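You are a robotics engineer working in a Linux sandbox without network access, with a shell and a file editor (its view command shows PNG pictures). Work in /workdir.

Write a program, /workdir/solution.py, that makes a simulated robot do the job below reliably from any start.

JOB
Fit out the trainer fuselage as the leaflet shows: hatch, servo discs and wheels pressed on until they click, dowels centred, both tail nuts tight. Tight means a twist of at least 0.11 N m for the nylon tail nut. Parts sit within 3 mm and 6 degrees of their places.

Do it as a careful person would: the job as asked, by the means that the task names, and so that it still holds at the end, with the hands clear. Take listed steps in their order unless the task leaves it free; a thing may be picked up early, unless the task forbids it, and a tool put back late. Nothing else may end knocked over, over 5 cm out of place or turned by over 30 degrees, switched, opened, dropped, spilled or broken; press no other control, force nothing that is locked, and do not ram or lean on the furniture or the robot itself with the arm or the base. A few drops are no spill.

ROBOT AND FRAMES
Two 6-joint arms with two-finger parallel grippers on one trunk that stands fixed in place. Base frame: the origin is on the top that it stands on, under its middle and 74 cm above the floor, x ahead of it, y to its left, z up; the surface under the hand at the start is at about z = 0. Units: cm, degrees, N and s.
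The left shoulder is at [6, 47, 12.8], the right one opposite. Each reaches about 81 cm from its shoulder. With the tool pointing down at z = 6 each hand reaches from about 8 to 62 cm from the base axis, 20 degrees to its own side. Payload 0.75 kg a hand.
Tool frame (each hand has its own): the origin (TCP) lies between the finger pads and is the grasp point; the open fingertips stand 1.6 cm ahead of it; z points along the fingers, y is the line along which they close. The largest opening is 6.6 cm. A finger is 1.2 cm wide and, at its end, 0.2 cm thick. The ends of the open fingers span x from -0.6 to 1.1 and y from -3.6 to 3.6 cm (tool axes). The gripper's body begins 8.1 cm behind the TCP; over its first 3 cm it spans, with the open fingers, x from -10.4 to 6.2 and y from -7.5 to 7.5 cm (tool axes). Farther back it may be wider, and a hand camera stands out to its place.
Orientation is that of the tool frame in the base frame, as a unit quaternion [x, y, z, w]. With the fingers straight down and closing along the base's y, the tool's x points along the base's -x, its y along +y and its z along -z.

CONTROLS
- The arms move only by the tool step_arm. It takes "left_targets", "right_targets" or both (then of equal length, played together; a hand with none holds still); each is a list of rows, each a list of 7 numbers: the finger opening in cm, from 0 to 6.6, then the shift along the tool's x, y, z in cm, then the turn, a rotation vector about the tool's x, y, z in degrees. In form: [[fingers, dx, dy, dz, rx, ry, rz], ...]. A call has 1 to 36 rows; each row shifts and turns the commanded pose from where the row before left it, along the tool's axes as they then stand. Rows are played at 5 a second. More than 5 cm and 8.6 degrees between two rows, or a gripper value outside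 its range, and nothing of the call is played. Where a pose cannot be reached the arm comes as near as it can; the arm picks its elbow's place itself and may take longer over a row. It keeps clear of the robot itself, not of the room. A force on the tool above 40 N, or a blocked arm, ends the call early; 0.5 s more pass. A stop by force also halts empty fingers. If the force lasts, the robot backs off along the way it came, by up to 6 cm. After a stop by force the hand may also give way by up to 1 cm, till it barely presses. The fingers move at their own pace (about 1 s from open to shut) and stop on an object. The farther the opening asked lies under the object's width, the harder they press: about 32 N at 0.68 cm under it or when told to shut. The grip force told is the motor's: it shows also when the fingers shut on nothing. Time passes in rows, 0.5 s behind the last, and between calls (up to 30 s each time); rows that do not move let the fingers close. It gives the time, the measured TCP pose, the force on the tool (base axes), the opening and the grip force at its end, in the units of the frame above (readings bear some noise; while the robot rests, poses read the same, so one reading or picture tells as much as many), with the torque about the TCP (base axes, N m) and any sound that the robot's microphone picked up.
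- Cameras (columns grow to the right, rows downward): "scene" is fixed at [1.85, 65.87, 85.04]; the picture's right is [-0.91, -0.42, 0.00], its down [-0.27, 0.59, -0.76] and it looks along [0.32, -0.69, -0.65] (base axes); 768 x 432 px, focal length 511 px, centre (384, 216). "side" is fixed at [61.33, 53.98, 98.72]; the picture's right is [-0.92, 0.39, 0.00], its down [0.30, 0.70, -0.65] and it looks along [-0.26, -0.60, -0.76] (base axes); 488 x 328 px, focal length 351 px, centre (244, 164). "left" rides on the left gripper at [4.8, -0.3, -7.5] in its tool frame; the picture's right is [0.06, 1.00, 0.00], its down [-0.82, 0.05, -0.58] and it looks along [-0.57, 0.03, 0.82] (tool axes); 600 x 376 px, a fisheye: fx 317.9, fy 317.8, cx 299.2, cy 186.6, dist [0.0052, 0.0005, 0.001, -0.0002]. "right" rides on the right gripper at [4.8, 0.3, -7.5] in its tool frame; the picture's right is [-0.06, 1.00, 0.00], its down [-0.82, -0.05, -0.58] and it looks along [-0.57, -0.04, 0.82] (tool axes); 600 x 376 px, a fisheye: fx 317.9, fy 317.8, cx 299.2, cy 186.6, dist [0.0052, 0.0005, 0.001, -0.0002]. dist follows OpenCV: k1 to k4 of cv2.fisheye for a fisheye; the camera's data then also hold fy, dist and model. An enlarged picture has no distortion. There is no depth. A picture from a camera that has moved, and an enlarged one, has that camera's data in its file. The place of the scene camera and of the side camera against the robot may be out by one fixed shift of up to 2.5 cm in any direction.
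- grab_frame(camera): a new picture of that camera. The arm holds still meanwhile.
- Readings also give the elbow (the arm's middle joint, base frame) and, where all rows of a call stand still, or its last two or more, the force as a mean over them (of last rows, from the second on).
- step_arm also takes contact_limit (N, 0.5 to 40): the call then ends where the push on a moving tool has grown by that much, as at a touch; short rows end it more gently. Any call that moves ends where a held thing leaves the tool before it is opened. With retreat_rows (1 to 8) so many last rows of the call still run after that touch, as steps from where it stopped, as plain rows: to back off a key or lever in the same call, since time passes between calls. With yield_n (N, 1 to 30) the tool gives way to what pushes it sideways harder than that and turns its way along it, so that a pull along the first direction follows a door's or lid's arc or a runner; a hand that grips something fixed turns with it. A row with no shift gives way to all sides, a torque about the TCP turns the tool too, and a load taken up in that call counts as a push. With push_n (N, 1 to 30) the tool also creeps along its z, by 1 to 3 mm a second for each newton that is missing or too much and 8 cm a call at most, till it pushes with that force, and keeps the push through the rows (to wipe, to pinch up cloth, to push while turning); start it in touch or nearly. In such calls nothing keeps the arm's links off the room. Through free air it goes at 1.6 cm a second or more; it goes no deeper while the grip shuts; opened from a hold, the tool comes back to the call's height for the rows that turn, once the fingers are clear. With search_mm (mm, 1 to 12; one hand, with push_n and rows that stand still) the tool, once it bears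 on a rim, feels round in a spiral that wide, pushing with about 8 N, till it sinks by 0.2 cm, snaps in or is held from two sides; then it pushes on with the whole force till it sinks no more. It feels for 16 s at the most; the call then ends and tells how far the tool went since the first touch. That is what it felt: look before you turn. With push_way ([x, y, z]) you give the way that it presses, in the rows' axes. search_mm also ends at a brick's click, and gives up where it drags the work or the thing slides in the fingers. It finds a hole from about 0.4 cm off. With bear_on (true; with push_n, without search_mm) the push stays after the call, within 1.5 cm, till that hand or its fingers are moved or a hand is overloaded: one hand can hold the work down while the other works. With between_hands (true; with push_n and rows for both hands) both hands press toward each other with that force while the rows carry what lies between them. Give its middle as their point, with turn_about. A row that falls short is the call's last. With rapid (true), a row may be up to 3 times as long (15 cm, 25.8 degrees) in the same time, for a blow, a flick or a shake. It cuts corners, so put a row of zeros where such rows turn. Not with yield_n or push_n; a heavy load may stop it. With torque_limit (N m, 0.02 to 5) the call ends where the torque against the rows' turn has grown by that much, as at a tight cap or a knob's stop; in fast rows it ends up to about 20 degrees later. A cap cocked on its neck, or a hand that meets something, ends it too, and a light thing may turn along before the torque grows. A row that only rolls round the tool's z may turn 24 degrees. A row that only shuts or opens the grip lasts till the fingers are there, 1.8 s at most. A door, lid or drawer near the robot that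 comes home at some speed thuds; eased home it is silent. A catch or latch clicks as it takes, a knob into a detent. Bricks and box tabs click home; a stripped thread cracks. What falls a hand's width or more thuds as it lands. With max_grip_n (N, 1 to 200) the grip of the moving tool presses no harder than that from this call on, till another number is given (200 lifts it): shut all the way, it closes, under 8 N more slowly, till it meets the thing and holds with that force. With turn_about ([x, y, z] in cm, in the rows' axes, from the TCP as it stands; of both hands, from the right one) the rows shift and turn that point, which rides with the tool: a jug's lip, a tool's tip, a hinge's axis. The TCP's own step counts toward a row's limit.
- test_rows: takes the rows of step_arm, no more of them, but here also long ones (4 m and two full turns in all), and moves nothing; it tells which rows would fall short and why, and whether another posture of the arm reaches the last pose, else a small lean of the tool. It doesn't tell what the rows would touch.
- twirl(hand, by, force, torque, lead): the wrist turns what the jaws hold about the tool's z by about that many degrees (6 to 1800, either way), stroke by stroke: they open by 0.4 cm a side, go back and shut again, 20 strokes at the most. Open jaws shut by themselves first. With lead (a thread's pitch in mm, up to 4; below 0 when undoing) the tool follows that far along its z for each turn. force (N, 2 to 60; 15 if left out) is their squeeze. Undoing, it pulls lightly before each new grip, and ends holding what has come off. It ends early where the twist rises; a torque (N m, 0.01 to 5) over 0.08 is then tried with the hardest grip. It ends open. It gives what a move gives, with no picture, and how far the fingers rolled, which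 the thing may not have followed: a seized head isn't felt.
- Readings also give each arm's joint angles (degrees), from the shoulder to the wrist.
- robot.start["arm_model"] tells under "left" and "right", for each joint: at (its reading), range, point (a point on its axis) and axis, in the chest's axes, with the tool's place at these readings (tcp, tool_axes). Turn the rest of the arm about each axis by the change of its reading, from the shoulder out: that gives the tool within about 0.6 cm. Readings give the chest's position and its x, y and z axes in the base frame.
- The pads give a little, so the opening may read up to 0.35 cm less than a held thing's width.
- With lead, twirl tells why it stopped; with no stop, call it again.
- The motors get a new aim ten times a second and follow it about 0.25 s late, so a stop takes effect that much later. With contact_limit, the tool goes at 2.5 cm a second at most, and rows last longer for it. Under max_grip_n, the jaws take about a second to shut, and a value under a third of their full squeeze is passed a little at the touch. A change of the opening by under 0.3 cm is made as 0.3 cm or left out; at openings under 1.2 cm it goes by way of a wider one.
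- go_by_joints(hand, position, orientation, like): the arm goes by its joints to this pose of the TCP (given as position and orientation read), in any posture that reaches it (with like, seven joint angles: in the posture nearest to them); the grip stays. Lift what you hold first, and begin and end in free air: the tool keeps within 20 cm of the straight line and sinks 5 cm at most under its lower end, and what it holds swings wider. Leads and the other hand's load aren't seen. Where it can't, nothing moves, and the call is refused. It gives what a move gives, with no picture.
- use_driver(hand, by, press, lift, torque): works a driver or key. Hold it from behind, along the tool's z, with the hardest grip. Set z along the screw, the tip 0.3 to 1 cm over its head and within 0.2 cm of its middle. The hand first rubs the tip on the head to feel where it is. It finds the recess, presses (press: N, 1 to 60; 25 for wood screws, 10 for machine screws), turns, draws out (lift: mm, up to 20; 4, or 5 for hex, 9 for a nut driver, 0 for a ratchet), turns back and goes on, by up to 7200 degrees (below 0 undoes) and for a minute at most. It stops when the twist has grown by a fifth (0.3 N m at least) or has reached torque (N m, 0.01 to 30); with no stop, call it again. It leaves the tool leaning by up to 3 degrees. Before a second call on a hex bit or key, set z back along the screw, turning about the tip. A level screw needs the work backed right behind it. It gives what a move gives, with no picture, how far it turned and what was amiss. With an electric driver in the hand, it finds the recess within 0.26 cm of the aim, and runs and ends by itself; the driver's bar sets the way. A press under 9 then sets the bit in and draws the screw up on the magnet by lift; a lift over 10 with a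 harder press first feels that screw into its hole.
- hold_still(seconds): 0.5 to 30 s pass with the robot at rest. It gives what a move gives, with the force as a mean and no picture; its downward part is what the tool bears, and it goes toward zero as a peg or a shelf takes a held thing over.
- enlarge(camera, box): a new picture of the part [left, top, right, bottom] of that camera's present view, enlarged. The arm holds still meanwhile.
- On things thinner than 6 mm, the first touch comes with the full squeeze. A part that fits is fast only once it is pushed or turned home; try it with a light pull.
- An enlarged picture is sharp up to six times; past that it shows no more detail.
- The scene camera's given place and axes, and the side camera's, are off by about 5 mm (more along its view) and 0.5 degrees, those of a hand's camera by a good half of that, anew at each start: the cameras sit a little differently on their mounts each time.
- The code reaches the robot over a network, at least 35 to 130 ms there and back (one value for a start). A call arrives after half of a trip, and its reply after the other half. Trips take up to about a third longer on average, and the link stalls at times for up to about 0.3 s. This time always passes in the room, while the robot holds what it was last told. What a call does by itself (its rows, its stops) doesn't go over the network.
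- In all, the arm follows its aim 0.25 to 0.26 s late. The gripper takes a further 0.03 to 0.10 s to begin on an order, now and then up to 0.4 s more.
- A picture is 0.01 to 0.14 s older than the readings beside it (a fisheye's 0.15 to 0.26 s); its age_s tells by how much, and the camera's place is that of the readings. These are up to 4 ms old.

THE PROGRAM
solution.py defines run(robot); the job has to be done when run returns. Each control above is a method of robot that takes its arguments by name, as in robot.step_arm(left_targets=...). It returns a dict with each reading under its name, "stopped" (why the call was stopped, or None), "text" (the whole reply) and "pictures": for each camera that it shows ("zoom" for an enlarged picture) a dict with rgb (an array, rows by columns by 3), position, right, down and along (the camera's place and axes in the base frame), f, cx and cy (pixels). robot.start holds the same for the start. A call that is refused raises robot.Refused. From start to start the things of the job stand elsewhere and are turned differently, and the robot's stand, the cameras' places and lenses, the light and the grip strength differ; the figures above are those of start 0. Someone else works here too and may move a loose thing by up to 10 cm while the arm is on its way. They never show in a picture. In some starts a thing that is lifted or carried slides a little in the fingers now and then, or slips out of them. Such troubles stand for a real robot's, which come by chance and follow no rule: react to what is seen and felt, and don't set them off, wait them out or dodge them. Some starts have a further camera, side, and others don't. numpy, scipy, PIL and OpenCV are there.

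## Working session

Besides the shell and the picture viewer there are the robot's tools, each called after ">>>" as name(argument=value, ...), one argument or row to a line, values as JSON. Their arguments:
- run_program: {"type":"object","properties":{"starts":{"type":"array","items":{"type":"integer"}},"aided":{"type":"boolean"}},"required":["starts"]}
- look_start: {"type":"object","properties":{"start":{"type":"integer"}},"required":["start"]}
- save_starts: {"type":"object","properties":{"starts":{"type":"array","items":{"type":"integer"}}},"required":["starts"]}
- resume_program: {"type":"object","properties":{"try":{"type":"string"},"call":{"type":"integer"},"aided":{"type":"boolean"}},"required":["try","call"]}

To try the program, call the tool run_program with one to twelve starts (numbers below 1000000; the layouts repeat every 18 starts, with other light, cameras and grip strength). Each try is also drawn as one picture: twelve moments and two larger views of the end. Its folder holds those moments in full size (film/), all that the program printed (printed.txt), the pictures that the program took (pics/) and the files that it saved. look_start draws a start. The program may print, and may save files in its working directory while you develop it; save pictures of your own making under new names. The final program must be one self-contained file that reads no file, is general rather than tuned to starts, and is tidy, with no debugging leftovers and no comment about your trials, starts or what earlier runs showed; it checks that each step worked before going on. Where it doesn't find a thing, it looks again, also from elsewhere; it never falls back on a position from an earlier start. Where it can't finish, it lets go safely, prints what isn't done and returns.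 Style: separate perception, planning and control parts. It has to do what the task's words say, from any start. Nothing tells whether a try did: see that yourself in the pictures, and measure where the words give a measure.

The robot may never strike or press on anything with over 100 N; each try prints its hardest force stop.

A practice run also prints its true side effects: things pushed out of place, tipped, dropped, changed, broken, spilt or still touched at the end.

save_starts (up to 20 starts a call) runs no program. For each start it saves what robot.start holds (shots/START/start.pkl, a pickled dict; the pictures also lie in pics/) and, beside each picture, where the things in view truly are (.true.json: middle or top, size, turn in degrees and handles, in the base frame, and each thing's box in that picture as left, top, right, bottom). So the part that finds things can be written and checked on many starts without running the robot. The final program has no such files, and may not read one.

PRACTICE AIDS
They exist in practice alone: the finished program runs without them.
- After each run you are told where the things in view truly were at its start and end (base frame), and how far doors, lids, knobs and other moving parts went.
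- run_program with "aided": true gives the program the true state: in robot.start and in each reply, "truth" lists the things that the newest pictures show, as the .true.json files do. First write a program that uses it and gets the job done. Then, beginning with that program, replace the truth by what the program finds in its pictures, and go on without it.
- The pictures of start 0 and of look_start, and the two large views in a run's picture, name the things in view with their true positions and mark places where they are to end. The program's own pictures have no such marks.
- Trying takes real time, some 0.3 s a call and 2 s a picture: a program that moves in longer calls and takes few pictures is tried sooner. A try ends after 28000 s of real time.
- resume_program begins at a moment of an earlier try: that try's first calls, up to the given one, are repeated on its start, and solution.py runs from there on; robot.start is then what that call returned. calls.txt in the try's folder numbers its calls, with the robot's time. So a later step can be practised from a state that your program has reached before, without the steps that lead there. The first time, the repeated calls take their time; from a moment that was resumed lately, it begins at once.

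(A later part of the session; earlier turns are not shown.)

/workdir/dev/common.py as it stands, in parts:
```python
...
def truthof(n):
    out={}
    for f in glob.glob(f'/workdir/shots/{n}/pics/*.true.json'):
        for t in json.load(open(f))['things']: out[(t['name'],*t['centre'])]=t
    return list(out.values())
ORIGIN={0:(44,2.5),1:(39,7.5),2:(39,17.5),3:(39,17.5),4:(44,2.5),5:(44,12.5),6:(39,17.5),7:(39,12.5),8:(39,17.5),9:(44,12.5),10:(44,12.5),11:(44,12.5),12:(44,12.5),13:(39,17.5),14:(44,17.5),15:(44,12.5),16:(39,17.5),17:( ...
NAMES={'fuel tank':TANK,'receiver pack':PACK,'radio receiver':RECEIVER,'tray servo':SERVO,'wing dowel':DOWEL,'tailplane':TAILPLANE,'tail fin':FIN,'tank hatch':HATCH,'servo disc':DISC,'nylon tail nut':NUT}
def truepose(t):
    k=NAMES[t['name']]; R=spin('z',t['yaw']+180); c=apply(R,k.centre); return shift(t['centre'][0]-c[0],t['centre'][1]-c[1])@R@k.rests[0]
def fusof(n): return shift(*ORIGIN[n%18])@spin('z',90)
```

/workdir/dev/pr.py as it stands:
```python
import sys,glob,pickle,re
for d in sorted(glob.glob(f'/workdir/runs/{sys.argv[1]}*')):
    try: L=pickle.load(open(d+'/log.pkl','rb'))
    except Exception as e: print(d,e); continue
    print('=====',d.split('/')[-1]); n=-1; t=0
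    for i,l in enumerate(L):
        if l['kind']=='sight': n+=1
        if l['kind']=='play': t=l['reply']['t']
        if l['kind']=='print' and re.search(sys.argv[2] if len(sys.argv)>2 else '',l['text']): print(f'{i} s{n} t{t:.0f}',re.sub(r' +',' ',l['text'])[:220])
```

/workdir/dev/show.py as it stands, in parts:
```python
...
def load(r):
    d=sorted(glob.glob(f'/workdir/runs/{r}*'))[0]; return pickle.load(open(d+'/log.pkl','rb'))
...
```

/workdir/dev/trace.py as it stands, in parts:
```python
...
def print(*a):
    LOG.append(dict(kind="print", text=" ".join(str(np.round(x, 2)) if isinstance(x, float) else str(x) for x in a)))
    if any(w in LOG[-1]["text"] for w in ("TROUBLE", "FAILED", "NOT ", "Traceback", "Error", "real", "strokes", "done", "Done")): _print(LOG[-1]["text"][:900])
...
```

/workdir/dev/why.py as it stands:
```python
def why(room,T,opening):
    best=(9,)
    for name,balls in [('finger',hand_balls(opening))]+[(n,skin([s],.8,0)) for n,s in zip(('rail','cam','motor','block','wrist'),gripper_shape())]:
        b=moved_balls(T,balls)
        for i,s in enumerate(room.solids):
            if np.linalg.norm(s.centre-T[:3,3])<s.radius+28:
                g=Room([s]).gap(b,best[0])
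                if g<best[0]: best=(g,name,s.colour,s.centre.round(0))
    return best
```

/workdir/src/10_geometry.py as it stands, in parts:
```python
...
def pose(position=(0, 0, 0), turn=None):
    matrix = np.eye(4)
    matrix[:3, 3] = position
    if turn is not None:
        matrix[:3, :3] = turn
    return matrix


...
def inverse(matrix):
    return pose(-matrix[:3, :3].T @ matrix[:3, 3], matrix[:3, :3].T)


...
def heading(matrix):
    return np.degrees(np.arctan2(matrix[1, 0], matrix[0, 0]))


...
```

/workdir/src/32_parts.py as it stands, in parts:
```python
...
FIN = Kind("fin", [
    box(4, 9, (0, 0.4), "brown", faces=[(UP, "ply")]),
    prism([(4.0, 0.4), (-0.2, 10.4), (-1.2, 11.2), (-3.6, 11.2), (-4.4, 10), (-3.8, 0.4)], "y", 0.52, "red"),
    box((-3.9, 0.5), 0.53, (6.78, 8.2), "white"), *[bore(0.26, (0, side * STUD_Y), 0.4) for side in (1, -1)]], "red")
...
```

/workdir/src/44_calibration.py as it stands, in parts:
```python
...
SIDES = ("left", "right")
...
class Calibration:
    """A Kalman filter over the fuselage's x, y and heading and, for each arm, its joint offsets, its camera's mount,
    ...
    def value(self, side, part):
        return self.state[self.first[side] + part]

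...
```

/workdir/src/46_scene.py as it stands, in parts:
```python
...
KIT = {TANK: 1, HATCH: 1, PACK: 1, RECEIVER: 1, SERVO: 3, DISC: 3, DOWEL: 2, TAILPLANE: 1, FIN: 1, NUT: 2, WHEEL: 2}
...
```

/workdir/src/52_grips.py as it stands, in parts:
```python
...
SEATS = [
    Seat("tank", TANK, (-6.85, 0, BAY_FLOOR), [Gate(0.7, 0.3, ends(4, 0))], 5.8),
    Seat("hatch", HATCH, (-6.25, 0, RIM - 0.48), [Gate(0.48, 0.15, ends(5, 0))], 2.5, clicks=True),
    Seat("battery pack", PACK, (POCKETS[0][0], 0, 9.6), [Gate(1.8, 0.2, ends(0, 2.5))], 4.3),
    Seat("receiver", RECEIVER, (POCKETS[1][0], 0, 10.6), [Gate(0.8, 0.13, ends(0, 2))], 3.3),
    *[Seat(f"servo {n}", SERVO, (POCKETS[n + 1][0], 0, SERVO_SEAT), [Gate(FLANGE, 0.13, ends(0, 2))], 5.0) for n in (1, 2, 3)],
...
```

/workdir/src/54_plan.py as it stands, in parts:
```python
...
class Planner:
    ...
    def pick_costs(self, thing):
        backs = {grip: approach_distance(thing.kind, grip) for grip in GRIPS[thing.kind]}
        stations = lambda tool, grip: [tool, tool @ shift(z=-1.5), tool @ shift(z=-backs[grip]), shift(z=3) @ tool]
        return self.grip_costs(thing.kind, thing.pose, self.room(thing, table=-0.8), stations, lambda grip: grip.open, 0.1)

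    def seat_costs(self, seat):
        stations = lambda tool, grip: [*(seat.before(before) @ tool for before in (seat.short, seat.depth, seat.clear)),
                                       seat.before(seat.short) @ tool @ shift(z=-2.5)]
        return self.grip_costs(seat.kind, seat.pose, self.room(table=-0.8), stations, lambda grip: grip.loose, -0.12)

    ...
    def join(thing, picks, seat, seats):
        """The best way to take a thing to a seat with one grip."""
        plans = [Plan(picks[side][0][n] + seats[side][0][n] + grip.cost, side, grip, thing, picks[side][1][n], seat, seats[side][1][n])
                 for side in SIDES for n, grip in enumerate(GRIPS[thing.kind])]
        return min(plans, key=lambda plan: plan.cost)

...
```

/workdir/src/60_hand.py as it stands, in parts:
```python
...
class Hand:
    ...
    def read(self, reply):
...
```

```bash
cd /workdir && ls -d runs/024* && python dev/pr.py 024 | cut -c1-200
```

```text
runs/024_start4
runs/024_start5
runs/024_start6
runs/024_start7
===== 024_start4
49 s11 t97 tail nut grip miss [ 0.1 -0.02 -0.02] width -0.16
66 s14 t117 spot try 0 miss [ 0.02 -0.03 -0.08]
67 s14 t117 spot short -0.08 
73 s15 t124 spot seen 0.71 [ 0. -0.13 -0.11] 2.01
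83 s16 t149 tail nut grip miss [ 0.17 -0.29 -0.02] width -0.14
102 s19 t160 spot try 0 miss [-0.17 0.03 -0.19]
103 s19 t160 spot short -0.19 
109 s20 t168 spot seen 0.73 [-0.04 0.05 0.05] 3.4
119 s21 t185 tailplane grip miss [-0.01 0.04 -0.06] width -0.1
135 s24 t192 tailplane try 0 miss [-0.13 -0.03 -0.08]
142 s25 t200 wiggled [-0.14 0.06 -0.61]
161 s28 t200 tailplane try 1 miss [ 0.02 -0.04 -0.12]
168 s29 t213 tailplane short 0.09 
174 s30 t216 tailplane seen 0.95 [-0.02 -0.04 0.14] 0.3
176 s30 t216 FAILED no grip reaches both the part and its place
189 s31 t243 wheel grip miss [ 0.02 -0.08 -0.09] width -0.3
205 s34 t250 left wheel try 0 miss [-0.06 -0.05 -0.01]
209 s34 t258 wiggled [-0.02 -0.99 -0.12]
215 s35 t262 left wheel short 0.19 
217 s35 t265 press 10 [-0.07 0.18 -0.11] 
219 s35 t267 press 18 [-0.03 0.07 -0.17] snap
226 s36 t272 left wheel seen 0.95 [-0.09 0.12 -0.25] 0.68
227 s36 t272 real 335 cpu 72
===== 024_start5
51 s11 t101 wheel grip miss [-0.05 0.17 -0.03] width -0.32
60 s13 t112 right wheel TROUBLE out of reach
126 s20 t170 wheel grip miss [-0.01 0.07 -0.04] width -0.35
135 s22 t182 right wheel TROUBLE out of reach
183 s28 t224 wheel grip miss [-0.01 -0.31 0.42] width -0.22
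193 s30 t229 right wheel TROUBLE out of reach
210 s32 t252 wheel grip miss [ 0.05 -0.2 0.28] width -0.25
220 s34 t258 right wheel TROUBLE out of reach
235 s36 t276 right wheel TROUBLE out of reach
242 s37 t290 FAILED no grip reaches both the part and its place
253 s38 t308 tailplane grip miss [ 0.06 0.01 -0.09] width -0.09
269 s41 t316 tailplane try 0 miss [-0.05 0. -0.22]
276 s42 t324 tailplane short 0.18 
282 s43 t326 tailplane seen 0.95 [-0.07 0.01 0.22] 0.37
295 s44 t344 fin grip miss [-0.08 0.04 -0.27] width -0.04
314 s47 t352 spot try 0 miss [-0.06 -0.02 0.04]
315 s47 t352 spot short 0.04 
321 s48 t360 spot seen 0.75 [0.1 0.02 0.15] 0.84
333 s49 t379 fin grip miss [-0.12 -0.26 -0.14] width -0.04
360 s53 t387 fin try 0 miss [-0.06 -0.01 -0.17]
367 s54 t398 fin short 0.05 
373 s55 t401 fin seen 0.61 [-0.08 0.03 0.17] 0.39
384 s56 t415 tail nut grip miss [-0.02 -0. -0.05] width -0.17
403 s59 t423 right tail nut try 0 miss [-0.13 -0.09 -0.16]
411 s60 t432 stuck 0.67 -0.05 0.32
414 s60 t436 stuck 0.32 -0.05 0.33
415 s60 t436 right tail nut short 0.33 
421 s61 t439 right tail nut seen 0.93 [-0.03 -0.04 0.27] 0.66
423 s61 t444 right tail nut TROUBLE out of reach
439 s63 t461 tail nut grip miss [ 0.01 0.1 -0.01] width -0.14
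473 s68 t469 right tail nut try 0 miss [0.16 0.06 0.28]
477 s68 t483 wiggled [-0.03 0.12 0.23]
502 s71 t483 right tail nut try 1 miss [ 0.06 -0.01 0.24]
506 s71 t498 wiggled [-0.04 0.16 0.22]
516 s72 t498 right tail nut try 2 miss [0.02 0.02 0.23]
520 s72 t507 wiggled [-0.09 0.06 0.2 ]
529 s73 t507 right tail nut try 3 miss [ 0.01 -0.02 0.22]
533 s73 t515 wiggled [-0.04 0.13 0.18]
558 s76 t515 right tail nut try 4 miss [-0.11 -0. 0.21]
562 s76 t531 wiggled [-0.02 0.12 0.19]
572 s77 t531 right tail nut try 5 miss [ 0.06 -0.04 0.21]
576 s77 t539 wiggled [0.02 0.07 0.2 ]
601 s80 t539 right tail nut try 6 miss [0.06 0.08 0.28]
605 s80 t554 wiggled [0.06 0.02 0.26]
614 s81 t554 right tail nut try 7 miss [-0.01 -0.07 0.23]
618 s81 t563 wiggled [-0.08 -0.02 0.19]
619 s81 t563 right tail nut TROUBLE it does not go in
691 s90 t609 FAILED it was not found
692 s90 t609 real 656 cpu 126
===== 024_start6
49 s11 t105 tail nut grip miss [-0.03 0.13 0.04] width -0.2
66 s14 t120 spot try 0 miss [-0.06 -0.03 -0.12]
67 s14 t120 spot short -0.12 
73 s15 t128 spot seen 0.85 [-0.13 -0.04 -0.12] 1.21
83 s16 t142 tail nut grip miss [ 0.07 0.12 -0.07] width -0.2
102 s19 t149 spot try 0 miss [-0. 0.04 -0.15]
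103 s19 t149 spot short -0.15 
109 s20 t157 spot seen 0.68 [-0.06 0.15 0.13] 5.69
120 s21 t172 tailplane grip miss [-0.01 -0.05 0.02] width -0.37
122 s21 t173 tailplane TROUBLE it slipped out of the fingers
130 s22 t182 FAILED no grip reaches both the part and its place
143 s23 t201 fin grip miss [-0.12 0.2 -0.26] width -0.02
162 s26 t211 spot try 0 miss [-0.1 -0.09 0.01]
163 s26 t211 spot short 0.01 
169 s27 t220 spot seen 0.74 [0.17 0.31 0.13] 3.96
170 s27 t220 FAILED no grip reaches both the part and its place
182 s28 t240 tail nut grip miss [-0.14 -0.16 -0.16] width -0.2
199 s31 t248 left tail nut try 0 miss [-0.01 0. -0.14]
206 s32 t258 stuck 0.74 -0.05 0.27
209 s32 t262 stuck 0.27 -0.05 0.26
210 s32 t262 left tail nut short 0.26 
216 s33 t265 left tail nut seen 0.87 [ 0.07 -0.01 0.28] 0.82
224 s34 t267 left tail nut swing 23 [ 0. 0. -1.] [-0. -0. -1.]
230 s34 t279 0 [ 0.13 0.01 -0.01] [0.06 0.11 0.09 0.14] 1.57 
238 s34 t294 1 [-0.19 0.06 -0.11] [0.09 0.1 0.07 0.06] 1.68 
246 s34 t310 2 [-0.11 0.05 -0.01] [0.1 0.08 0.09 0.1 ] 1.57 
254 s34 t324 3 [-0.2 -0.06 -0.03] [0.09 0.11 0.1 0.11] 1.68 
262 s34 t340 4 [-0.05 -0.04 -0.05] [0.04 0.1 0.08 0.09] 1.57 
270 s34 t355 5 [-0.07 -0.04 0.03] [0.1 0.1 0.07 0.1 ] 1.68 
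278 s34 t370 6 [-0.14 -0.01 -0.03] [0.11 0.07 0.08 0.08] 1.57 
286 s34 t385 7 [-0.07 -0.02 -0.04] [0.08 0.11 0.03 0.1 ] 1.68 
294 s34 t400 8 [-0.07 0.03 -0.07] [0.09 0.05 0.11 0.11] 1.57 
302 s34 t415 9 [-0.11 -0.14 0.01] [0.1 0.05 0.09 0.09] 1.68 
310 s34 t430 10 [-0.18 -0.04 0.08] [0.05 0.08 0.08 0.08] 1.6 
318 s34 t445 11 [-0.09 -0.04 -0.03] [0.08 0.1 0.09 0.03] 1.68 
326 s34 t460 12 [-0.15 -0.07 -0.08] [0.05 0.1 0.08 0.1 ] 1.6 
334 s34 t476 13 [-0.11 -0.01 0.01] [0.07 0.09 0.12 0.09] 1.68 
342 s34 t491 14 [-0.22 0.03 -0.02] [0.06 0.09 0.11 0.1 ] 1.6 
350 s34 t506 15 [-0.12 -0.13 -0.03] [0.1 0.09 0.07 0.08] 1.68 
358 s34 t521 16 [-0.24 0.05 0.04] [0.09 0.08 0.13 0.03] 1.57 
366 s34 t536 17 [-0.14 -0.05 -0.05] [0.1 0.07 0.07 0.06] 1.68 
374 s34 t551 18 [-0.14 0.01 -0. ] [0.08 0.1 0.1 0.08] 1.57 
380 s34 t562 19 [-0.3 0.03 -0.07] [0.1 0.08 0.1 0.3 ] 1.65 
388 s34 t576 20 [-0.19 0.01 -0.03] [0.14 0.25 0.02 0.25] 1.68 
394 s34 t587 21 [-0.21 0.04 0.1 ] [0.02 0.25 0.17 0.34] 1.65 
400 s34 t597 left tail nut TROUBLE stopped in row 7 (right hand): the held thing left the tool; the commanded pose is now the measured one
417 s36 t615 tail nut grip miss [-0.12 0.02 -0.03] width -0.2
436 s39 t623 left tail nut try 0 miss [-0.05 -0.04 -0.11]
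440 s39 t632 wiggled [-0.01 -0.06 -0.28]
450 s40 t632 left tail nut try 1 miss [-0.07 -0.03 -0.14]
458 s41 t641 wiggled [-0.2 -0.13 -0.01]
476 s43 t641 left tail nut try 2 miss [-0.01 0. -0.15]
480 s43 t654 wiggled [-0.04 -0.08 -0.29]
490 s44 t654 left tail nut try 3 miss [-0.19 -0.04 -0.16]
494 s44 t663 wiggled [ 0.05 0.01 -0.28]
512 s46 t663 left tail nut try 4 miss [-0.1 0. -0.17]
516 s46 t676 wiggled [ 0. 0.04 -0.3 ]
523 s47 t681 stuck 0.91 -0.05 0.9
524 s47 t681 left tail nut short 0.9 
530 s48 t684 left tail nut seen 0.86 [-0.07 0. 0.91] 3.06
538 s49 t688 left tail nut swing 23 [ 0. 0. -1.] [-0. -0. -1.]
544 s49 t700 0 [ 0.07 0.02 -0.02] [0.12 0.18 0.06 0.17] 1.7 
552 s49 t715 1 [-0.04 0.07 -0.02] [0.09 0.18 0.08 0.2 ] 1.7 
560 s49 t730 2 [-0.1 -0.03 -0.05] [0.17 0.36 0.09 0.23] 1.68 
568 s49 t745 3 [0.03 0.03 0.07] [0.13 0.27 0.1 0.28] 1.68 
576 s49 t760 4 [-0.06 0.01 -0.05] [0.2 0.3 0.1 0.25] 1.68 
584 s49 t775 5 [-0.09 -0.01 -0. ] [0.11 0.19 0.08 0.17] 1.7 
592 s49 t790 6 [-0.06 -0.04 -0.09] [0.14 0.35 0.05 0.29] 1.68 
600 s49 t806 7 [0. 0.03 0.05] [0.13 0.27 0.11 0.24] 1.68 
608 s49 t821 8 [-0.06 0.01 0.01] [0.16 0.32 0.09 0.2 ] 1.68 
616 s49 t836 9 [-0.07 0.09 -0.06] [0.11 0.18 0.07 0.19] 1.7 
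624 s49 t851 10 [0.03 0.09 0.02] [0.22 0.27 0.07 0.27] 1.68 
632 s49 t866 11 [0.05 0.19 0.02] [0.16 0.19 0.04 0.15] 1.7 
640 s49 t881 12 [-0.07 0.19 -0. ] [0.09 0.27 0.02 0.23] 1.68 
648 s49 t896 13 [ 0.04 0.16 -0.05] [0.16 0.17 0.07 0.1 ] 1.7 
656 s49 t911 14 [-0.01 0.22 -0.02] [0.16 0.14 0.03 0.17] 1.7 
664 s49 t926 15 [ 0.03 0.09 -0.03] [0.14 0.21 0.09 0.24] 1.68 
672 s49 t942 16 [0.08 0.22 0.04] [0.1 0.11 0.06 0.17] 1.7 
680 s49 t956 17 [ 0.12 0.13 -0.08] [0.17 0.33 0.09 0.26] 1.68 
686 s49 t968 18 [0.03 0.13 0.06] [0.09 0.26 0.17 0.39] 1.65 
694 s49 t981 19 [0.23 0.14 0.03] [0.17 0.29 0.03 0.08] 1.6 
702 s49 t996 20 [ 0.03 0.33 -0.09] [0.09 0.15 0.02 0.24] 1.7 
710 s49 t1011 21 [ 0.21 0.35 -0.04] [0.19 0.26 0.13 0.13] 1.6 
718 s49 t1027 22 [ 0.25 0.39 -0.04] [0.17 0.27 0.08 0.13] 1.57 
726 s49 t1042 23 [ 0.18 0.49 -0.05] [0.04 0.11 0.02 0.07] 1.68 
734 s49 t1057 24 [ 0.32 0.55 -0.08] [0.12 0.18 0.17 0.12] 1.57 
742 s49 t1072 25 [ 0.28 0.54 -0.06] [0.15 0.14 0.09 0.08] 1.65 
750 s49 t1087 26 [ 0.46 0.52 -0.12] [0.11 0.12 0.15 0.04] 1.6 
758 s49 t1102 27 [ 0.37 0.55 -0.1 ] [0.08 0.09 0.13 0.11] 1.57 
766 s49 t1118 28 [ 0.25 0.57 -0.1 ] [0.08 0.1 0.11 0.07] 1.62 
774 s49 t1133 29 [ 0.49 0.6 -0.12] [0.1 0.1 0.08 0.04] 1.57 
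782 s49 t1148 30 [ 0.38 0.55 -0.12] [0.13 0.1 0.13 0.07] 1.6 
790 s49 t1163 31 [ 0.28 0.55 -0.18] [0.13 0.19 0.06 0.12] 1.57 
793 s49 t1170 left tail nut strokes 31 0.13 [0.13 0.07 0.13 0.19 0.06 0.12] 
798 s50 t1171 left tail nut seen 0.53 [-0.07 0.06 0.34]
799 s50 t1171 real 1104 cpu 86
===== 024_start7
51 s11 t108 wheel grip miss [ 0.06 0.1 -0.08] width -0.36
60 s13 t118 right wheel TROUBLE out of reach
107 s19 t163 wheel grip miss [ 0.11 -0.01 -0.06] width -0.36
117 s21 t175 right wheel TROUBLE out of reach
189 s30 t229 FAILED it was not found
191 s30 t229 FAILED it was not found
202 s31 t243 tail nut grip miss [ 0.1 -0.02 0.02] width -0.14
229 s35 t252 spot try 0 miss [-0.11 0.1 -0.15]
230 s35 t252 spot short -0.15 
236 s36 t263 spot seen 0.71 [-0.09 0.16 -0.11] 1.62
246 s37 t276 tailplane grip miss [-0.01 0.1 -0.15] width -0.15
262 s40 t283 tailplane try 0 miss [ 0.1 -0.01 -0.16]
269 s41 t291 tailplane short 0.05 
275 s42 t294 tailplane seen 0.92 [0.07 0.06 0.14] 0.21
281 s43 t305 fin TROUBLE it is not where it was
288 s45 t326 fin TROUBLE it is not where it was
295 s47 t345 fin TROUBLE it is not where it was
302 s49 t366 fin TROUBLE it is not where it was
309 s51 t388 fin TROUBLE it is not where it was
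313 s52 t397 real 439 cpu 117
```

```bash
cd /workdir && cat dev/common.py dev/x2.py dev/x3.py dev/wheelmap.py dev/nutmap.py; ls runs/024_start4 runs/024_start4/film; cat runs/024_start4/printed.txt | tail -30
```

```text
import sys,glob,pickle,time,json,os
from PIL import Image
for f in sorted(glob.glob('/workdir/src/*.py')): exec(compile(open(f).read(),f,'exec'))
np.set_printoptions(precision=2,suppress=True,linewidth=220)
def draw(pic,solids,others=(),col=(255,0,255),img=None,count=900):
    img=pic.rgb.copy() if img is None else img
    o=Outline(pic,list(solids)+placed(others,np.eye(4),False),count)
    for p,k in zip(o.pixels,o.known):
        x,y=np.rint(p).astype(int); img[y,x]=col if k else (0,255,255)
    return img
def sheet(ims,out,cols=3,scale=1,rot=True):
    if os.path.exists(out): os.remove(out)
    ims=[np.ascontiguousarray(i[::-1,::-1]) if rot else i for i in ims]
    h=max(i.shape[0] for i in ims); w=max(i.shape[1] for i in ims); rows=(len(ims)+cols-1)//cols
    M=np.zeros((rows*h,cols*w,3),np.uint8)
    for k,i in enumerate(ims): M[k//cols*h:k//cols*h+i.shape[0],k%cols*w:k%cols*w+i.shape[1]]=i
    if scale!=1: M=cv2.resize(M,None,fx=scale,fy=scale,interpolation=cv2.INTER_AREA)
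    Image.fromarray(M).save(out)
class NS(dict):
    __getattr__=dict.__getitem__
def rtool(r,h): return pose(r[h+'_position'],Rotation.from_quat(r[h+'_orientation']).as_matrix())
def bundle(build,P,sig,pics,poses,widths,pose_doubt=(1,3),others=None,prior_poses=None,verbose=True):
    "poses: camera<-model for each picture (list of lists of pictures allowed)"
    P=NS(P); P0=dict(P); names=[n for n in P if sig.get(n,sig['*'])>0]; sg=np.array([sig.get(n,sig['*']) for n in names]); poses=list(poses)
    for width in widths:
        sol=build(P); base=[s.points for s in sol]; off=np.r_[0,np.cumsum([len(b) for b in base])]; B=np.vstack(base)
        D=np.array([(np.vstack([s.points for s in build(NS({**P,n:P[n]+1e-4}))])-B)/1e-4 for n in names])
        A=[];E=[];W=[]
        for k,(pl,T) in enumerate(zip(pics,poses)):
            pl=pl if isinstance(pl,list) else [pl]; Js=[];es=[];ws=[]
            for pic in pl:
                o=Outline(pic,placed(sol,T)+(placed(others[k],np.eye(4),False) if others else []),1500)
                if len(o.points)<5: continue
                d=D[:,off[o.source[:,0]]+o.source[:,1]]*(1-o.share)[:,None]+D[:,off[o.source[:,0]]+o.source[:,2]]*o.share[:,None]
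                Jp=np.einsum('nij,ij->in',d,o.gradient()@T[:3,:3]); sc=1 if width<4 else 2
                Js.append(np.c_[Jp,o.jacobian()]); es.append(Evidence(o,int(3*width/sc+3),sc)); ws.append(o.weight)
            ev=es[0]; ev.offsets,ev.scores=np.vstack([e.offsets for e in es]),np.vstack([e.scores for e in es])
            A.append(np.vstack(Js)); E.append(ev); W.append(np.concatenate(ws))
        n=len(names); N=n+6*len(pics); x=np.zeros(N)
        for it in range(6):
            H=np.zeros((N,N)); g=np.zeros(N); H[:n,:n]=np.diag(1/sg**2); g[:n]=np.array([P0[m]-P[m] for m in names])/sg**2; q=[]
            for k in range(len(pics)):
                ix=np.r_[np.arange(n),n+6*k+np.arange(6)]
                offs,mer=E[k].match(A[k]@x[ix],np.full(len(A[k]),width)); w=W[k]*mer/(width**2+1)
                H[np.ix_(ix,ix)]+=A[k].T@(A[k]*w[:,None]); g[ix]+=A[k].T@(w*offs)
                if prior_poses:
                    I=np.linalg.inv(prior_poses[k][1]); H[np.ix_(ix[n:],ix[n:])]+=I; g[ix[n:]]+=I@pose_twist(prior_poses[k][0]@inverse(poses[k]))
                else: H[ix[n:],ix[n:]]+=1/np.diag(doubt(*pose_doubt))
                q.append(mer@W[k]/W[k].sum())
            x=np.linalg.solve(H,g)
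        for m,d in zip(names,x): P[m]+=d
        poses=[twist_pose(x[n+6*k:n+6*k+6])@T for k,T in enumerate(poses)]
    sd=np.sqrt(np.diag(np.linalg.inv(H)))
    if verbose:
        print('quality',np.array(q)); print(', '.join(f'{m}={P[m]:.3f}'+(f'(±{s:.2f})' if s>0.02 else '') for m,s in zip(names,sd)))
    return P,poses
def survey(n):
    f=glob.glob(f'/workdir/runs/01[34]_start{n}/log.pkl')
    return pickle.load(open(f[0],'rb')) if f else None
def startof(n): return pickle.load(open(f'/workdir/shots/{n}/start.pkl','rb'))
def truthof(n):
    out={}
    for f in glob.glob(f'/workdir/shots/{n}/pics/*.true.json'):
        for t in json.load(open(f))['things']: out[(t['name'],*t['centre'])]=t
    return list(out.values())
ORIGIN={0:(44,2.5),1:(39,7.5),2:(39,17.5),3:(39,17.5),4:(44,2.5),5:(44,12.5),6:(39,17.5),7:(39,12.5),8:(39,17.5),9:(44,12.5),10:(44,12.5),11:(44,12.5),12:(44,12.5),13:(39,17.5),14:(44,17.5),15:(44,12.5),16:(39,17.5),17:(44,12.5)}
NAMES={'fuel tank':TANK,'receiver pack':PACK,'radio receiver':RECEIVER,'tray servo':SERVO,'wing dowel':DOWEL,'tailplane':TAILPLANE,'tail fin':FIN,'tank hatch':HATCH,'servo disc':DISC,'nylon tail nut':NUT}
def truepose(t):
    k=NAMES[t['name']]; R=spin('z',t['yaw']+180); c=apply(R,k.centre); return shift(t['centre'][0]-c[0],t['centre'][1]-c[1])@R@k.rests[0]
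def fusof(n): return shift(*ORIGIN[n%18])@spin('z',90)
TIME_LIMIT = 500
def experiment(robot):
    n = start_number(robot)
    cal = Calibration(robot.start); hand = Hand(robot, cal, "right"); arm = hand.arm
    way = {2: -UP, 3: np.array([0, -1., 0])}[n]; out = []
    for k in range(7):
        q0 = np.array([RANDOM.uniform(15, 55), RANDOM.uniform(-5, 15), 0, RANDOM.uniform(-25, 25), RANDOM.uniform(65, 100), RANDOM.uniform(-60, 60)]); q0[2] = 85 - 1.1 * q0[1]
        goal = cal.tool("right", q0); goal[2, 3] = 20; bias = hand.bias.copy()
        for rows in (0, 1, 2, 4):
            hand.bias = bias.copy()
            hand.travel([hand.joints, cal.joints("right", pose(-2.5 * way) @ goal)]); m = []
            for before, trust in ((1.7, 0), (1.15, 1), (0.65, 0.7), (0.25, 0.5), (-0.15, 0.5)):
                hand.creep(goal, way, before, trust, rows); m.append(hand.miss(pose(-before * way) @ goal, (0, 0, 1.6)))
            out.append((rows, m))
    pickle.dump(out, open("fine.pkl", "wb"))
    for rows in (0, 1, 2, 4):
        M = np.array([m for r, m in out if r == rows]); print(rows, np.sqrt((M[:, 3:] ** 2).mean(0)).ravel(), np.linalg.norm(np.cross(M[:, -1], way), axis=1))
def experiment(robot):
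    job = Job(robot); rng = np.random.default_rng(int(robot.start["right_position"][0] * 100))
    for side in SIDES:
        h = job.hands[side]; K = h.arm; T = h.command; q = K.solve(T)
        r = robot.go_by_joints(hand=side, position=T[:3, 3].tolist(), orientation=Rotation.from_matrix(T[:3, :3]).as_quat().tolist())
        LOG.append(dict(kind="x0", side=side, q0=q, q=K.solve(read_pose(r, side)), t=r["t"]))
    for side in SIDES:
        h = job.hands[side]; K = h.arm; s = 1 if side == "right" else -1
        for k in range(7):
            while True:
                az, r, z = rng.uniform(15, 45) * s, 18 + 6 * k, rng.uniform(19, 24)
                T = pose(K.shoulder * [1, 1, 0]) @ spin("z", az) @ shift(r, 0, z) @ spin("z", rng.uniform(-50, 50)) @ spin("y", 180 - rng.uniform(-5, 15) - 3 * k)
                q0 = K.solve(T)
                if K.slack(q0) > 6: break
            w = rng.choice([-1, 1], 6)
            for sign in (1, -1):
                a = K.solve(h.command); b = q0 - 3 * sign * w; n = int(K.sweep(a, b) / 3) + 1
                h.play([K.tool(x) for x in np.vstack([np.linspace(a, b, n + 1)[1:], np.linspace(b, q0, 8)[1:], q0])])
                LOG.append(dict(kind="x", side=side, ways=sign * w, q=h.joints, aim=q0, read=np.array(h.reply[side + "_joint angles"])[[0, 1, 3, 4, 5, 6]], ok=h.reply["stopped"]))
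        a = K.solve(h.command); h.play([K.tool(x) for x in np.linspace(a, PARKED[side], 16)])
exec(open('/workdir/dev/plantest.py').read().split("if __name__")[0])
for n in map(int,sys.argv[1:]):
    cal,sc,pl=world(n); sc.loose=[]; sc.stands=[]; sc.fitted=[Thing(s.kind,s.pose) for s in SEATS[:14]]; room=pl.room(); seat=SEATS[17]
    print(ORIGIN[n],cal.arms['left'].lengths,'roll -72..72 | left flip0, left flip1, right flip0, right flip1')
    for tilt in range(-20,25,4):
        row=[]
        for side in SIDES:
          for flip in (0,180):
            o=''
            for a in (np.arange(0,73,3) if side=='left' else np.arange(-72,1,3)):
                T0=seat.pose@spin('y',a)@spin('z',flip)@Grip((0,0,0),90,tilt*(1 if flip else -1),5.5,1.0).tool
                Ts=np.array([T0,seat.before(2.6)@T0]); sl=pl.slack(side,Ts).min()
                gap=min(pl.gap(room,side,cal.joints(side,T),hand_balls(6.0),1) for T in Ts) if sl>-8 else 0
                o+='.' if sl<=-8 else 'x' if gap<-.4 else ',' if sl<3 else '-' if gap<0 else '+' if gap<.3 else '#'
            row.append(o)
        print(f'{tilt:4d}',*row,T0[1,2].round(2))
exec(open('/workdir/dev/plantest.py').read().split("if __name__")[0])
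for n in map(int,sys.argv[1:]):
    cal,sc,pl=world(n); sc.loose=[]; sc.fitted=[Thing(s.kind,s.pose) for s in SEATS[:14]]; room=pl.room()
    print(ORIGIN[n], 'yaw -180..170'); 
    for tilt in range(-55,56,10):
        row=[]
        for seat in SEATS[14:16]:
            g=Grip((0,0,0.2+0.5*abs(np.sin(np.radians(tilt)))),0,tilt,1.8); o=''
            for a in np.arange(-180,180,7.5):
                T=seat.pose@spin('z',a)@g.tool; q=cal.joints('right',T); sl=pl.slack('right',T)
                gap=pl.gap(room,'right',q,hand_balls(2.6),1) if sl>2 else 0
                o+='.' if sl<=2 else 'x' if gap<.0 else '+' if gap<.2 else '#'
            row.append(o)
        print(f'{tilt:4d}',*row)
runs/024_start4:
calls.txt
film
film.png
log.pkl
pics
printed.txt
solution.py

runs/024_start4/film:
00_0s.png
01_13s.png
02_34s.png
03_49s.png
04_97s.png
05_116s.png
06_143s.png
07_159s.png
08_187s.png
09_208s.png
10_251s.png
11_272s.png
FAILED no grip reaches both the part and its place
real 335 cpu 72
```

```bash
cd /workdir && cat > dev/state.py <<'E'
exec(open('/workdir/dev/show.py').read().split("if __name__")[0])
exec(open('/workdir/dev/why.py').read())
import io,zlib
def job_at(L,name,which=-1):
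    c=[l for l in L if l['kind']=='checkpoint' and l['name']==name][which]
    u=pickle.Unpickler(io.BytesIO(zlib.decompress(c['data']))); shared={**{k.name:k for k in KIT},**{'seat '+s.name:s for s in SEATS},'robot':None}
    u.persistent_load=lambda k: globals()[k[6:]] if k.startswith('class ') else shared[k]
    return u.load()
def tilt(T): return np.degrees(np.arccos(-T[2,2]))
E
cat > /tmp/a.py <<'E'
exec(open('/workdir/dev/state.py').read())
for r,name in (('024_start4','fin'),('024_start6','left tail nut'),('024_start7','fin'),('024_start5','fin')):
    L=load(r); J=job_at(L,name); pl=J.planner
    print(r,J.calibration.state[:3],J.calibration.value('right',Calibration.OFFSETS),J.calibration.value('left',Calibration.OFFSETS))
    th=[t for t in J.scene.loose if t.kind is FIN][0]; print(th.pose[:3,3],heading(th.pose))
    pk=pl.pick_costs(th); st=pl.seat_costs(SEATS[13])
    for side in SIDES:
        print(side,'pick',' '.join('.' if c>99 else f'{c:.0f}' for c in pk[side][0])); print(side,'seat',' '.join('.' if c>99 else f'{c:.0f}' for c in st[side][0]))
E
python /tmp/a.py; python dev/show.py 024_start7 p 43 45 44
```

```text
024_start4 [43.74  2.39 90.03] [-0.08  0.31 -0.48 -0.02  1.43 -3.24] [ 0.78 -0.19 -0.04 -2.47  0.97 -1.95]
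[  6.4  -16.94   0.04] -20.61041435861884
left pick . . . . . . . . . . . . . . . . . . . . . . . . . . . . . . . . . . . . . . . . . . . . . . . . . . . . . . . . . . . . . . . . . . . . . . . 2 . . . . . . . . . . . . . . . . . . . . . . . . . .
left seat . . . . . . . . . . . . . . . . . . . . . . . . . . . . . . . . . . . . . . . . . . . . . . . . . . . . . . . . . . . . . . . . . . . . . . . . . . . . . . . . . . . . . . . . . . . . . . . . . .
right pick . . . . . . . . . . . . . . . . . . . . . . . . . . . . . . . . . . . . . . . . . . . . . . . . . . . . . . . . . . . . . . . . . . . . . . . . . . . . . . . . . . . . . . . . . . . . . . . . . .
right seat 1 0 0 0 0 0 0 0 0 0 0 0 0 2 . . . . . . . 0 0 0 0 0 0 0 0 0 0 0 0 0 0 0 0 0 0 0 0 0 0 0 0 0 1 . . . . . . . . 3 0 0 0 0 0 0 0 0 0 0 0 0 2 1 2 3 4 4 5 5 . . . . . . . . . . . . 3 1 0 0 0 0 0 0 0 2
024_start6 [39.27 17.74 90.13] [-1.16  0.12 -0.26  3.39 -0.86  1.25] [-0.39  0.01 -0.25  1.48 -0.35  0.8 ]
[ 2.24 29.5   0.13] 42.916659391021476
left pick . . . . . 5 2 1 0 0 0 1 1 1 2 3 4 . 2 1 0 0 0 0 0 0 1 2 4 . . . . . . . . . . 3 1 0 0 0 0 0 1 1 1 3 5 5 3 1 0 0 0 0 0 0 0 1 3 . . . . . . . 3 3 2 1 0 0 0 0 0 0 0 0 1 1 0 0 0 0 0 0 0 0 1 2 3 3 4 5
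left seat . . . . . . . . . . . . . . . . . . . . . . . . . . . . . . . . . . . . . . . . . . . . . . . . . . . . . . . . . . . . . . . . . . . . . . . . . . . . . . . . . . . . . . . . . . . . . . . . . .
right pick . . . . . . . . . . . . . . 2 1 1 . 1 2 . . . . . . . . . . . . . . . . . . . . . . . . . . . . 2 1 1 1 1 2 . . . . . . . . . . . . . . . . . . . . . . . . . . . . . . . . . . . . . . . . . . 4 5
right seat 3 2 1 1 0 0 0 0 0 0 0 0 0 2 . . . . . . . 0 0 0 0 0 0 0 0 0 1 1 2 3 4 3 2 1 1 0 0 0 0 0 0 0 0 . . . . . . . . 2 0 0 0 0 0 0 0 1 1 2 3 4 . . . 3 2 3 3 4 4 4 5 . . . . . . . . 5 2 1 0 0 0 1 3 . . .
024_start7 [39.12 12.65 90.33] [ 0.2   0.12 -0.11 -0.16 -1.41 -1.53] [ 0.55 -0.2  -0.23 -0.83  0.38 -0.43]
[  5.55 -12.8    0.08] 13.518082097086904
left pick 1 1 . . . . . . . . . . . . . . . . . . . . . . . . . . . . . . . 1 . . . . . . . . 4 . . . . . . . . . . . . . . . . 4 . . . . . . . . . . . . . . . 5 . . . . . . . . . . . . . . 4 2 . . . . . .
left seat . . . . . . . . . . . . . . . . . . . . . . . . . . . . . . . . . . . . . . . . . . . . . . . . . . . . . . . . . . . . . . . . . . . . . . . . . . . . . . . . . . . . . . . . . . . . . . . . . .
right pick . . . . . . . . . . . . . . . . . . . . . . . . . . . . . . . . . . . . . . . . . . . . . . . . . . . . . . . . . . . . . . . . . . . . . . . . . . . . . . . . . . . . . . . . . . . . . . . . . .
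right seat 2 1 1 0 0 0 0 0 0 0 0 0 0 2 . . . . . . . 0 0 0 0 0 0 0 0 0 0 1 1 2 2 1 1 1 0 0 0 0 0 0 0 0 0 . . . . . . . . 2 0 0 0 0 0 0 0 0 1 1 2 2 3 4 5 5 . . . . . . . . . . . . . . . 5 2 1 0 0 0 0 0 0 0 1
024_start5 [44.22 12.11 89.35] [-1.07 -0.24 -0.11  0.81  1.45 -3.06] [-1.14  0.09 -0.28  1.5  -1.62  2.16]
[ 13.26 -13.8    0.05] -3.5473332948281273
left pick . . . . 0 0 0 3 . . . . . . . . . . . . . . . . . . 4 1 0 0 0 . . . . . 1 0 0 0 2 . . . . . . . . . . . . . . . . . . . . 2 0 0 0 1 . . . . . . . . 3 . . . . . . . . . . . . . . . . 1 2 . . . . .
left seat . . . . . . . . . . . . . . . . . . . . . . . . . . . . . . . . . . . . . . . . . . . . . . . . . . . . . . . . . . . . . . . . . . . . . . . . . . . . . . . . . . . . . . . . . . . . . . . . . .
right pick . . . . . . . . . . . . . . . . . . . . . . . . . . . . . . . . . . . . . . . . . . . . . . . . . . . . . . . . . . . . . . . . . . . . . . . . . . . . . . . . . . . . . . . . . . . . . . . . . .
right seat 1 1 0 0 0 0 0 0 0 0 0 0 0 2 . . . . . . . 0 0 0 0 0 0 0 0 0 0 0 1 1 1 1 1 0 0 0 0 0 0 0 0 0 0 . . . . . . . . 2 0 0 0 0 0 0 0 0 0 1 1 1 3 4 5 5 . . . . . . . . . . . . . . . . 3 1 0 0 0 0 0 0 1 3
```

View /workdir/v/a.png

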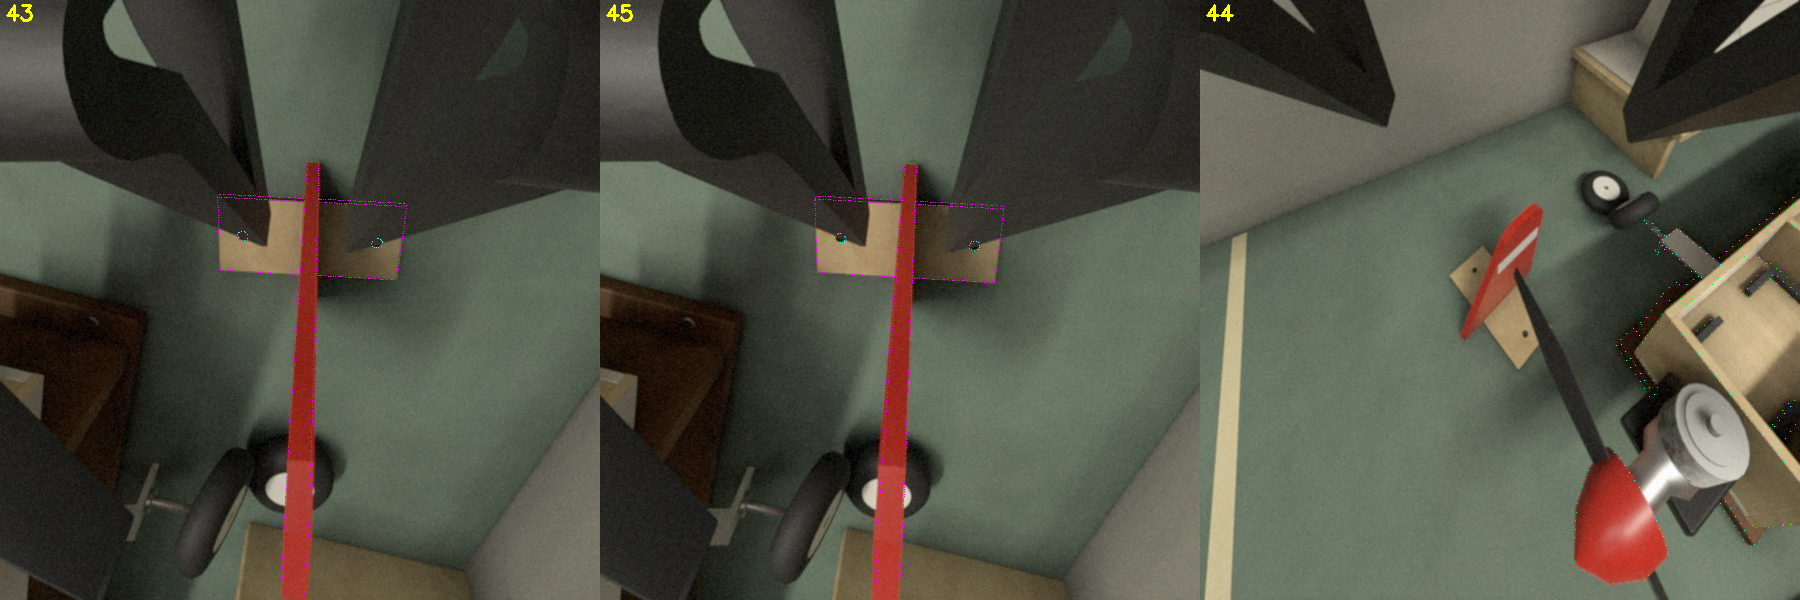

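```bash
cd /workdir && python dev/show.py 024_start7 276 292 | cut -c1-200; python dev/show.py 024_start7 40 62 | cut -c1-220;  python dev/show.py 024_start6 110 131 | cut -c1-220
```

```text
276 == fin call 140
277 t298.6 r go/travel/follow n11  tip [-53.78  12.16  27.75] lag [-0.05  0.19  1.02 -0.25 -0.05  0.64] ++-++- F [-2.5 -1.6 -3.9] o6.44  
278 t304.6 l go/travel/follow n20  tip [  9.43 -11.85   7.58] lag [ 0.43  0.41  1.02  0.3  -0.05  0.39] -+--+- F [-6.   1.2  0.6] o2.07  
280   fit s43 fin q0.58 n511 s2.4 d [-0.13 -0.14  0.21] [0.21 0.65 0.11]
281 >> fin TROUBLE it is not where it was
282 t311.8 l go/travel/follow n19  tip [ 8.51 -8.04 28.84] lag [ 0.41  1.45  1.14 -0.24 -0.06 -0.11] ---+++ F [-1.1  0.4 -4.7] o6.59  
284   fit s44 fuselage q0.66 n429 s1.8 d [ 0.05 -0.03  0.12] [-0.08  0.04  0.02]
285 t326.1 l go/travel/follow n24  tip [  9.47 -12.04   7.49] lag [ 0.36  0.38  0.97  0.73 -0.19 -0.52] -+---+ F [-5.7  1.5  1.9] o2.15  
287   fit s45 fin q0.60 n524 s2.2 d [-0.06 -0.12  0.2 ] [0.14 0.52 0.29]
288 >> fin TROUBLE it is not where it was
289 t333.5 l go/travel/follow n23  tip [ 8.45 -8.09 28.61] lag [ 0.22  0.23  1.44  0.07 -0.16 -0.22] -+-+++ F [-6.5  4.6 -5.1] o6.59  
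291   fit s46 fuselage q0.66 n434 s0.9 d [0.01 0.04 0.03] [0.05 0.05 0.04]
40 t90.8 r go/travel/follow n14  tip [-54.04  12.45  27.8 ] lag [-0.42  0.2   0.51  0.08 -0.15 -0.07] +-+-+- F [3.2 0.2 2.6] o6.59  
41 t100.6 l go/travel/follow n25  tip [10.82 27.96  8.19] lag [ 0.47  0.23 -0.02  0.17  0.01 -0.15] -+++-+ F [ 0.1 -0.8  2.6] o6.59  
43   fit s11 wheel q0.90 n191 s3.4 d [-0.21  0.11 -0.27] [0.16 0.2  0.93]
44   homed [ 0.1  -0.43  0.04]
45   homed [ 0.06 -0.29 -0.01]
46   homed [-0.01  0.06  0.03]
47 t104.9 l pick/stroke/follow n6  tip [11.17 28.45  3.04] lag [ 0.11  0.24 -0.07  0.14  0.12  0.13] -++--+ F [-0.1 -0.9  2.4] o6.59  
48   homed [-0.01  0.08 -0.03]
49   homed [ 0.01  0.09 -0.03]
50 t108.2 l carry_out/pick/set_fingers n1  tip [11.35 28.48  1.86] lag [0.15 0.14 0.04 0.11 0.08 0.14] -++--+ F [1.4 0.5 3. ] o5.14  
51 >> wheel grip miss [ 0.06  0.1  -0.08] width -0.36
52 t109.8 l pick/slide/follow n5  tip [11.32 28.54  5.41] lag [ 0.23  0.88  0.76  0.09 -0.01 -0.01] ----++ F [-0.1  0.2 -5.1] o5.14  
54   fit s12 wheel q0.89 n384 s1.5 d [-0.    0.    0.21] [ 0.22 -0.6  -0.2 ]
55 t118.4 l go/travel/follow n36  tip [ -9.67 -12.92   2.7 ] lag [-0.06  1.53 -0.44  0.09  0.77 -0.12] ++--+- F [-10.4   9.6  -1.8] o5.14  
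57   fit s13 wheel q0.82 n384 s0.5 d [0.01 0.01 0.  ] [-0.33 -1.03  0.1 ]
58   fit s13 wheel q0.82 n383 s0.4 d [0.02 0.01 0.01] [-0.31 -0.71  0.1 ]
59   fit s13 fuselage q0.79 n536 s3.5 d [ 0.08  0.11 -0.36] [ 0.15 -0.21  0.03]
60 >> right wheel TROUBLE out of reach
61 t120.2 l fit_part/recover/set_fingers n1  tip [ -9.66 -12.95   3.1 ] lag [-0.06  1.17  0.11  0.1   0.74 -0.1 ] ++--+- F [-7.7  6.1  0.3] o6.47  
110 t164.3 r go/travel/follow n28  tip [-69.76  14.61   5.36] lag [ 0.33  0.13  0.31  0.11 -0.24  0.52] -++--- F [0.2 0.8 2. ] o6.6  
112   fit s21 tailplane q0.88 n735 s0.8 d [-0.04  0.04 -0.03] [ 0.01 -0.25 -0.18]
113   homed [-0.01 -0.03  0.04]
114   homed [-0.05 -0.02 -0.01]
115   homed [ 0.08 -0.02  0.04]
116 t168.3 r pick/stroke/follow n3  tip [-70.85  14.78   2.23] lag [ 0.46 -0.02  0.11 -0.09  0.03  0.22] -++--+ F [0.7 0.7 2.7] o6.6  
117   homed [-0.    0.07 -0.05]
118   homed [ 0.01 -0.03  0.07]
119 t171.6 r carry_out/pick/set_fingers n1  tip [-71.18  14.75   1.11] lag [ 0.39  0.13 -0.09  0.18  0.13 -0.02] -++--+ F [0.8 1.5 3.7] o5.58  
120 >> tailplane grip miss [-0.01 -0.05  0.02] width -0.37
121 t173.2 r pick/slide/follow n5  tip [-71.14  14.73   3.29] lag [ 0.24  2.9   2.33 -0.79 -3.62  1.95] ---++- F [0.5 0.6 1.3] o0.0 stopped in row 3 (right hand): the held thing left the tool; the commanded pose is now t
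122 >> tailplane TROUBLE it slipped out of the fingers
123 t174.3 r fit_part/recover/set_fingers n1  tip [-71.13  14.7    3.29] lag [-0.1   0.01 -0.05  0.15 -0.04 -0.2 ] ---++- F [1.3 0.6 0.8] o1.3  
124 t175.9 r back_off/slide/follow n5  tip [-69.8   14.18   7.47] lag [ 0.12  0.67  0.29 -0.16  0.14  0.27] +--++- F [-1.5 -1.4 -3.2] o1.3  
125 t181.9 r go/travel/follow n24  tip [-66.15  -2.86  28.04] lag [ 0.16  0.15  0.44  0.05 -0.13  0.3 ] -+-++- F [-7.4  0.6 -4.4] o6.6  
127   fit s22 fuselage q0.77 n323 s2.0 d [0.01 0.08 0.06] [-0.24  0.1   0.04]
128   fit s22 servo q0.79 n95 s0.6 d [-0.05 -0.07 -0.  ] [ 0.09 -0.02 -0.36]
129   fit s22 servo disc q0.72 n51 s3.0 d [ 0.18  0.1  -0.11] [-0.27  0.69  0.01]
130 >> FAILED no grip reaches both the part and its place
```

```bash
cd /workdir && python dev/show.py 024_start6 p 21 22 && python - <<'E'
exec(open('/workdir/dev/state.py').read())
for n in range(18):
    t=[(NAMES[x['name']].name,inverse(fusof(n))@truepose(x)) for x in truthof(n)]
    print(n,ORIGIN[n],' '.join(f"{k[:5]}({T[0,3]:.0f},{T[1,3]:.0f},{heading(T):.0f})" for k,T in t if k in ('fin','tailplane','tail nut','dowel')))
E
```

```text
0 (44, 2.5) dowel(-9,14,-5) dowel(-12,14,-5) tailp(-68,19,-10) fin(15,-17,-32) tail (-57,10,26) tail (-50,25,32)
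1 (39, 7.5) dowel(-11,12,13) dowel(-14,12,13) tailp(-71,15,6) fin(10,-18,4) tail (-50,19,19) tail (-61,21,22)
2 (39, 17.5) dowel(-12,14,-21) dowel(-15,15,-21) tailp(-70,5,-3) fin(7,-10,10) tail (-39,23,-19) tail (-44,27,35)
3 (39, 17.5) dowel(-15,16,4) dowel(-18,16,4) tailp(-66,-8,4) fin(20,1,34) tail (-41,30,-3) tail (-55,24,-28)
4 (44, 2.5) dowel(-14,11,-4) dowel(-17,12,-4) tailp(-65,17,-7) fin(6,-17,-21) tail (-54,10,-32) tail (-57,18,-6)
5 (44, 12.5) dowel(-12,12,0) dowel(-15,12,0) tailp(-65,15,2) fin(13,-14,-3) tail (-47,25,5) tail (-50,21,10)
6 (39, 17.5) dowel(-14,15,-21) dowel(-17,16,-21) tailp(-71,5,-6) fin(9,-14,37) tail (-50,17,-29) tail (-60,13,-9)
7 (39, 12.5) dowel(-15,13,-9) dowel(-18,14,-9) tailp(-67,-2,-21) fin(6,-13,14) tail (-45,23,-25) tail (-56,17,-32)
8 (39, 17.5) dowel(-15,15,8) dowel(-18,14,8) tailp(-69,8,-6) fin(20,-4,-3) tail (-59,9,30) tail (-44,32,7)
9 (44, 12.5) dowel(-14,14,32) dowel(-16,12,32) tailp(-70,-4,0) fin(18,-16,-21) tail (-49,27,24) tail (-60,11,33)
10 (44, 12.5) dowel(-12,15,24) dowel(-15,14,24) tailp(-65,-3,-6) fin(12,-0,-25) tail (-50,19,-9) tail (-58,24,21)
11 (44, 12.5) dowel(-15,16,7) dowel(-18,16,7) tailp(-61,3,-24) fin(10,-10,2) tail (-43,9,-23) tail (-54,25,32)
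12 (44, 12.5) dowel(-10,14,13) dowel(-13,13,13) tailp(-63,-2,-3) fin(14,-11,-1) tail (-51,20,-9) tail (-61,22,10)
13 (39, 17.5) dowel(-12,12,-20) dowel(-15,13,-20) tailp(-68,-2,-32) fin(12,-16,4) tail (-54,15,17) tail (-45,24,19)
14 (44, 17.5) dowel(-15,12,13) dowel(-18,12,13) tailp(-69,-1,-15) fin(9,-12,7) tail (-59,11,28) tail (-50,26,28)
15 (44, 12.5) dowel(-10,14,-21) dowel(-13,15,-21) tailp(-65,-3,30) fin(11,-17,6) tail (-49,15,10) tail (-54,19,-3)
16 (39, 17.5) dowel(-14,18,-30) dowel(-17,19,-30) tailp(-65,-7,11) fin(13,-9,21) tail (-55,10,21) tail (-55,16,-35)
17 (44, 12.5) dowel(-13,18,-6) dowel(-16,18,-6) tailp(-64,-2,-21) fin(9,-14,21) tail (-59,14,20) tail (-50,19,-1)
```

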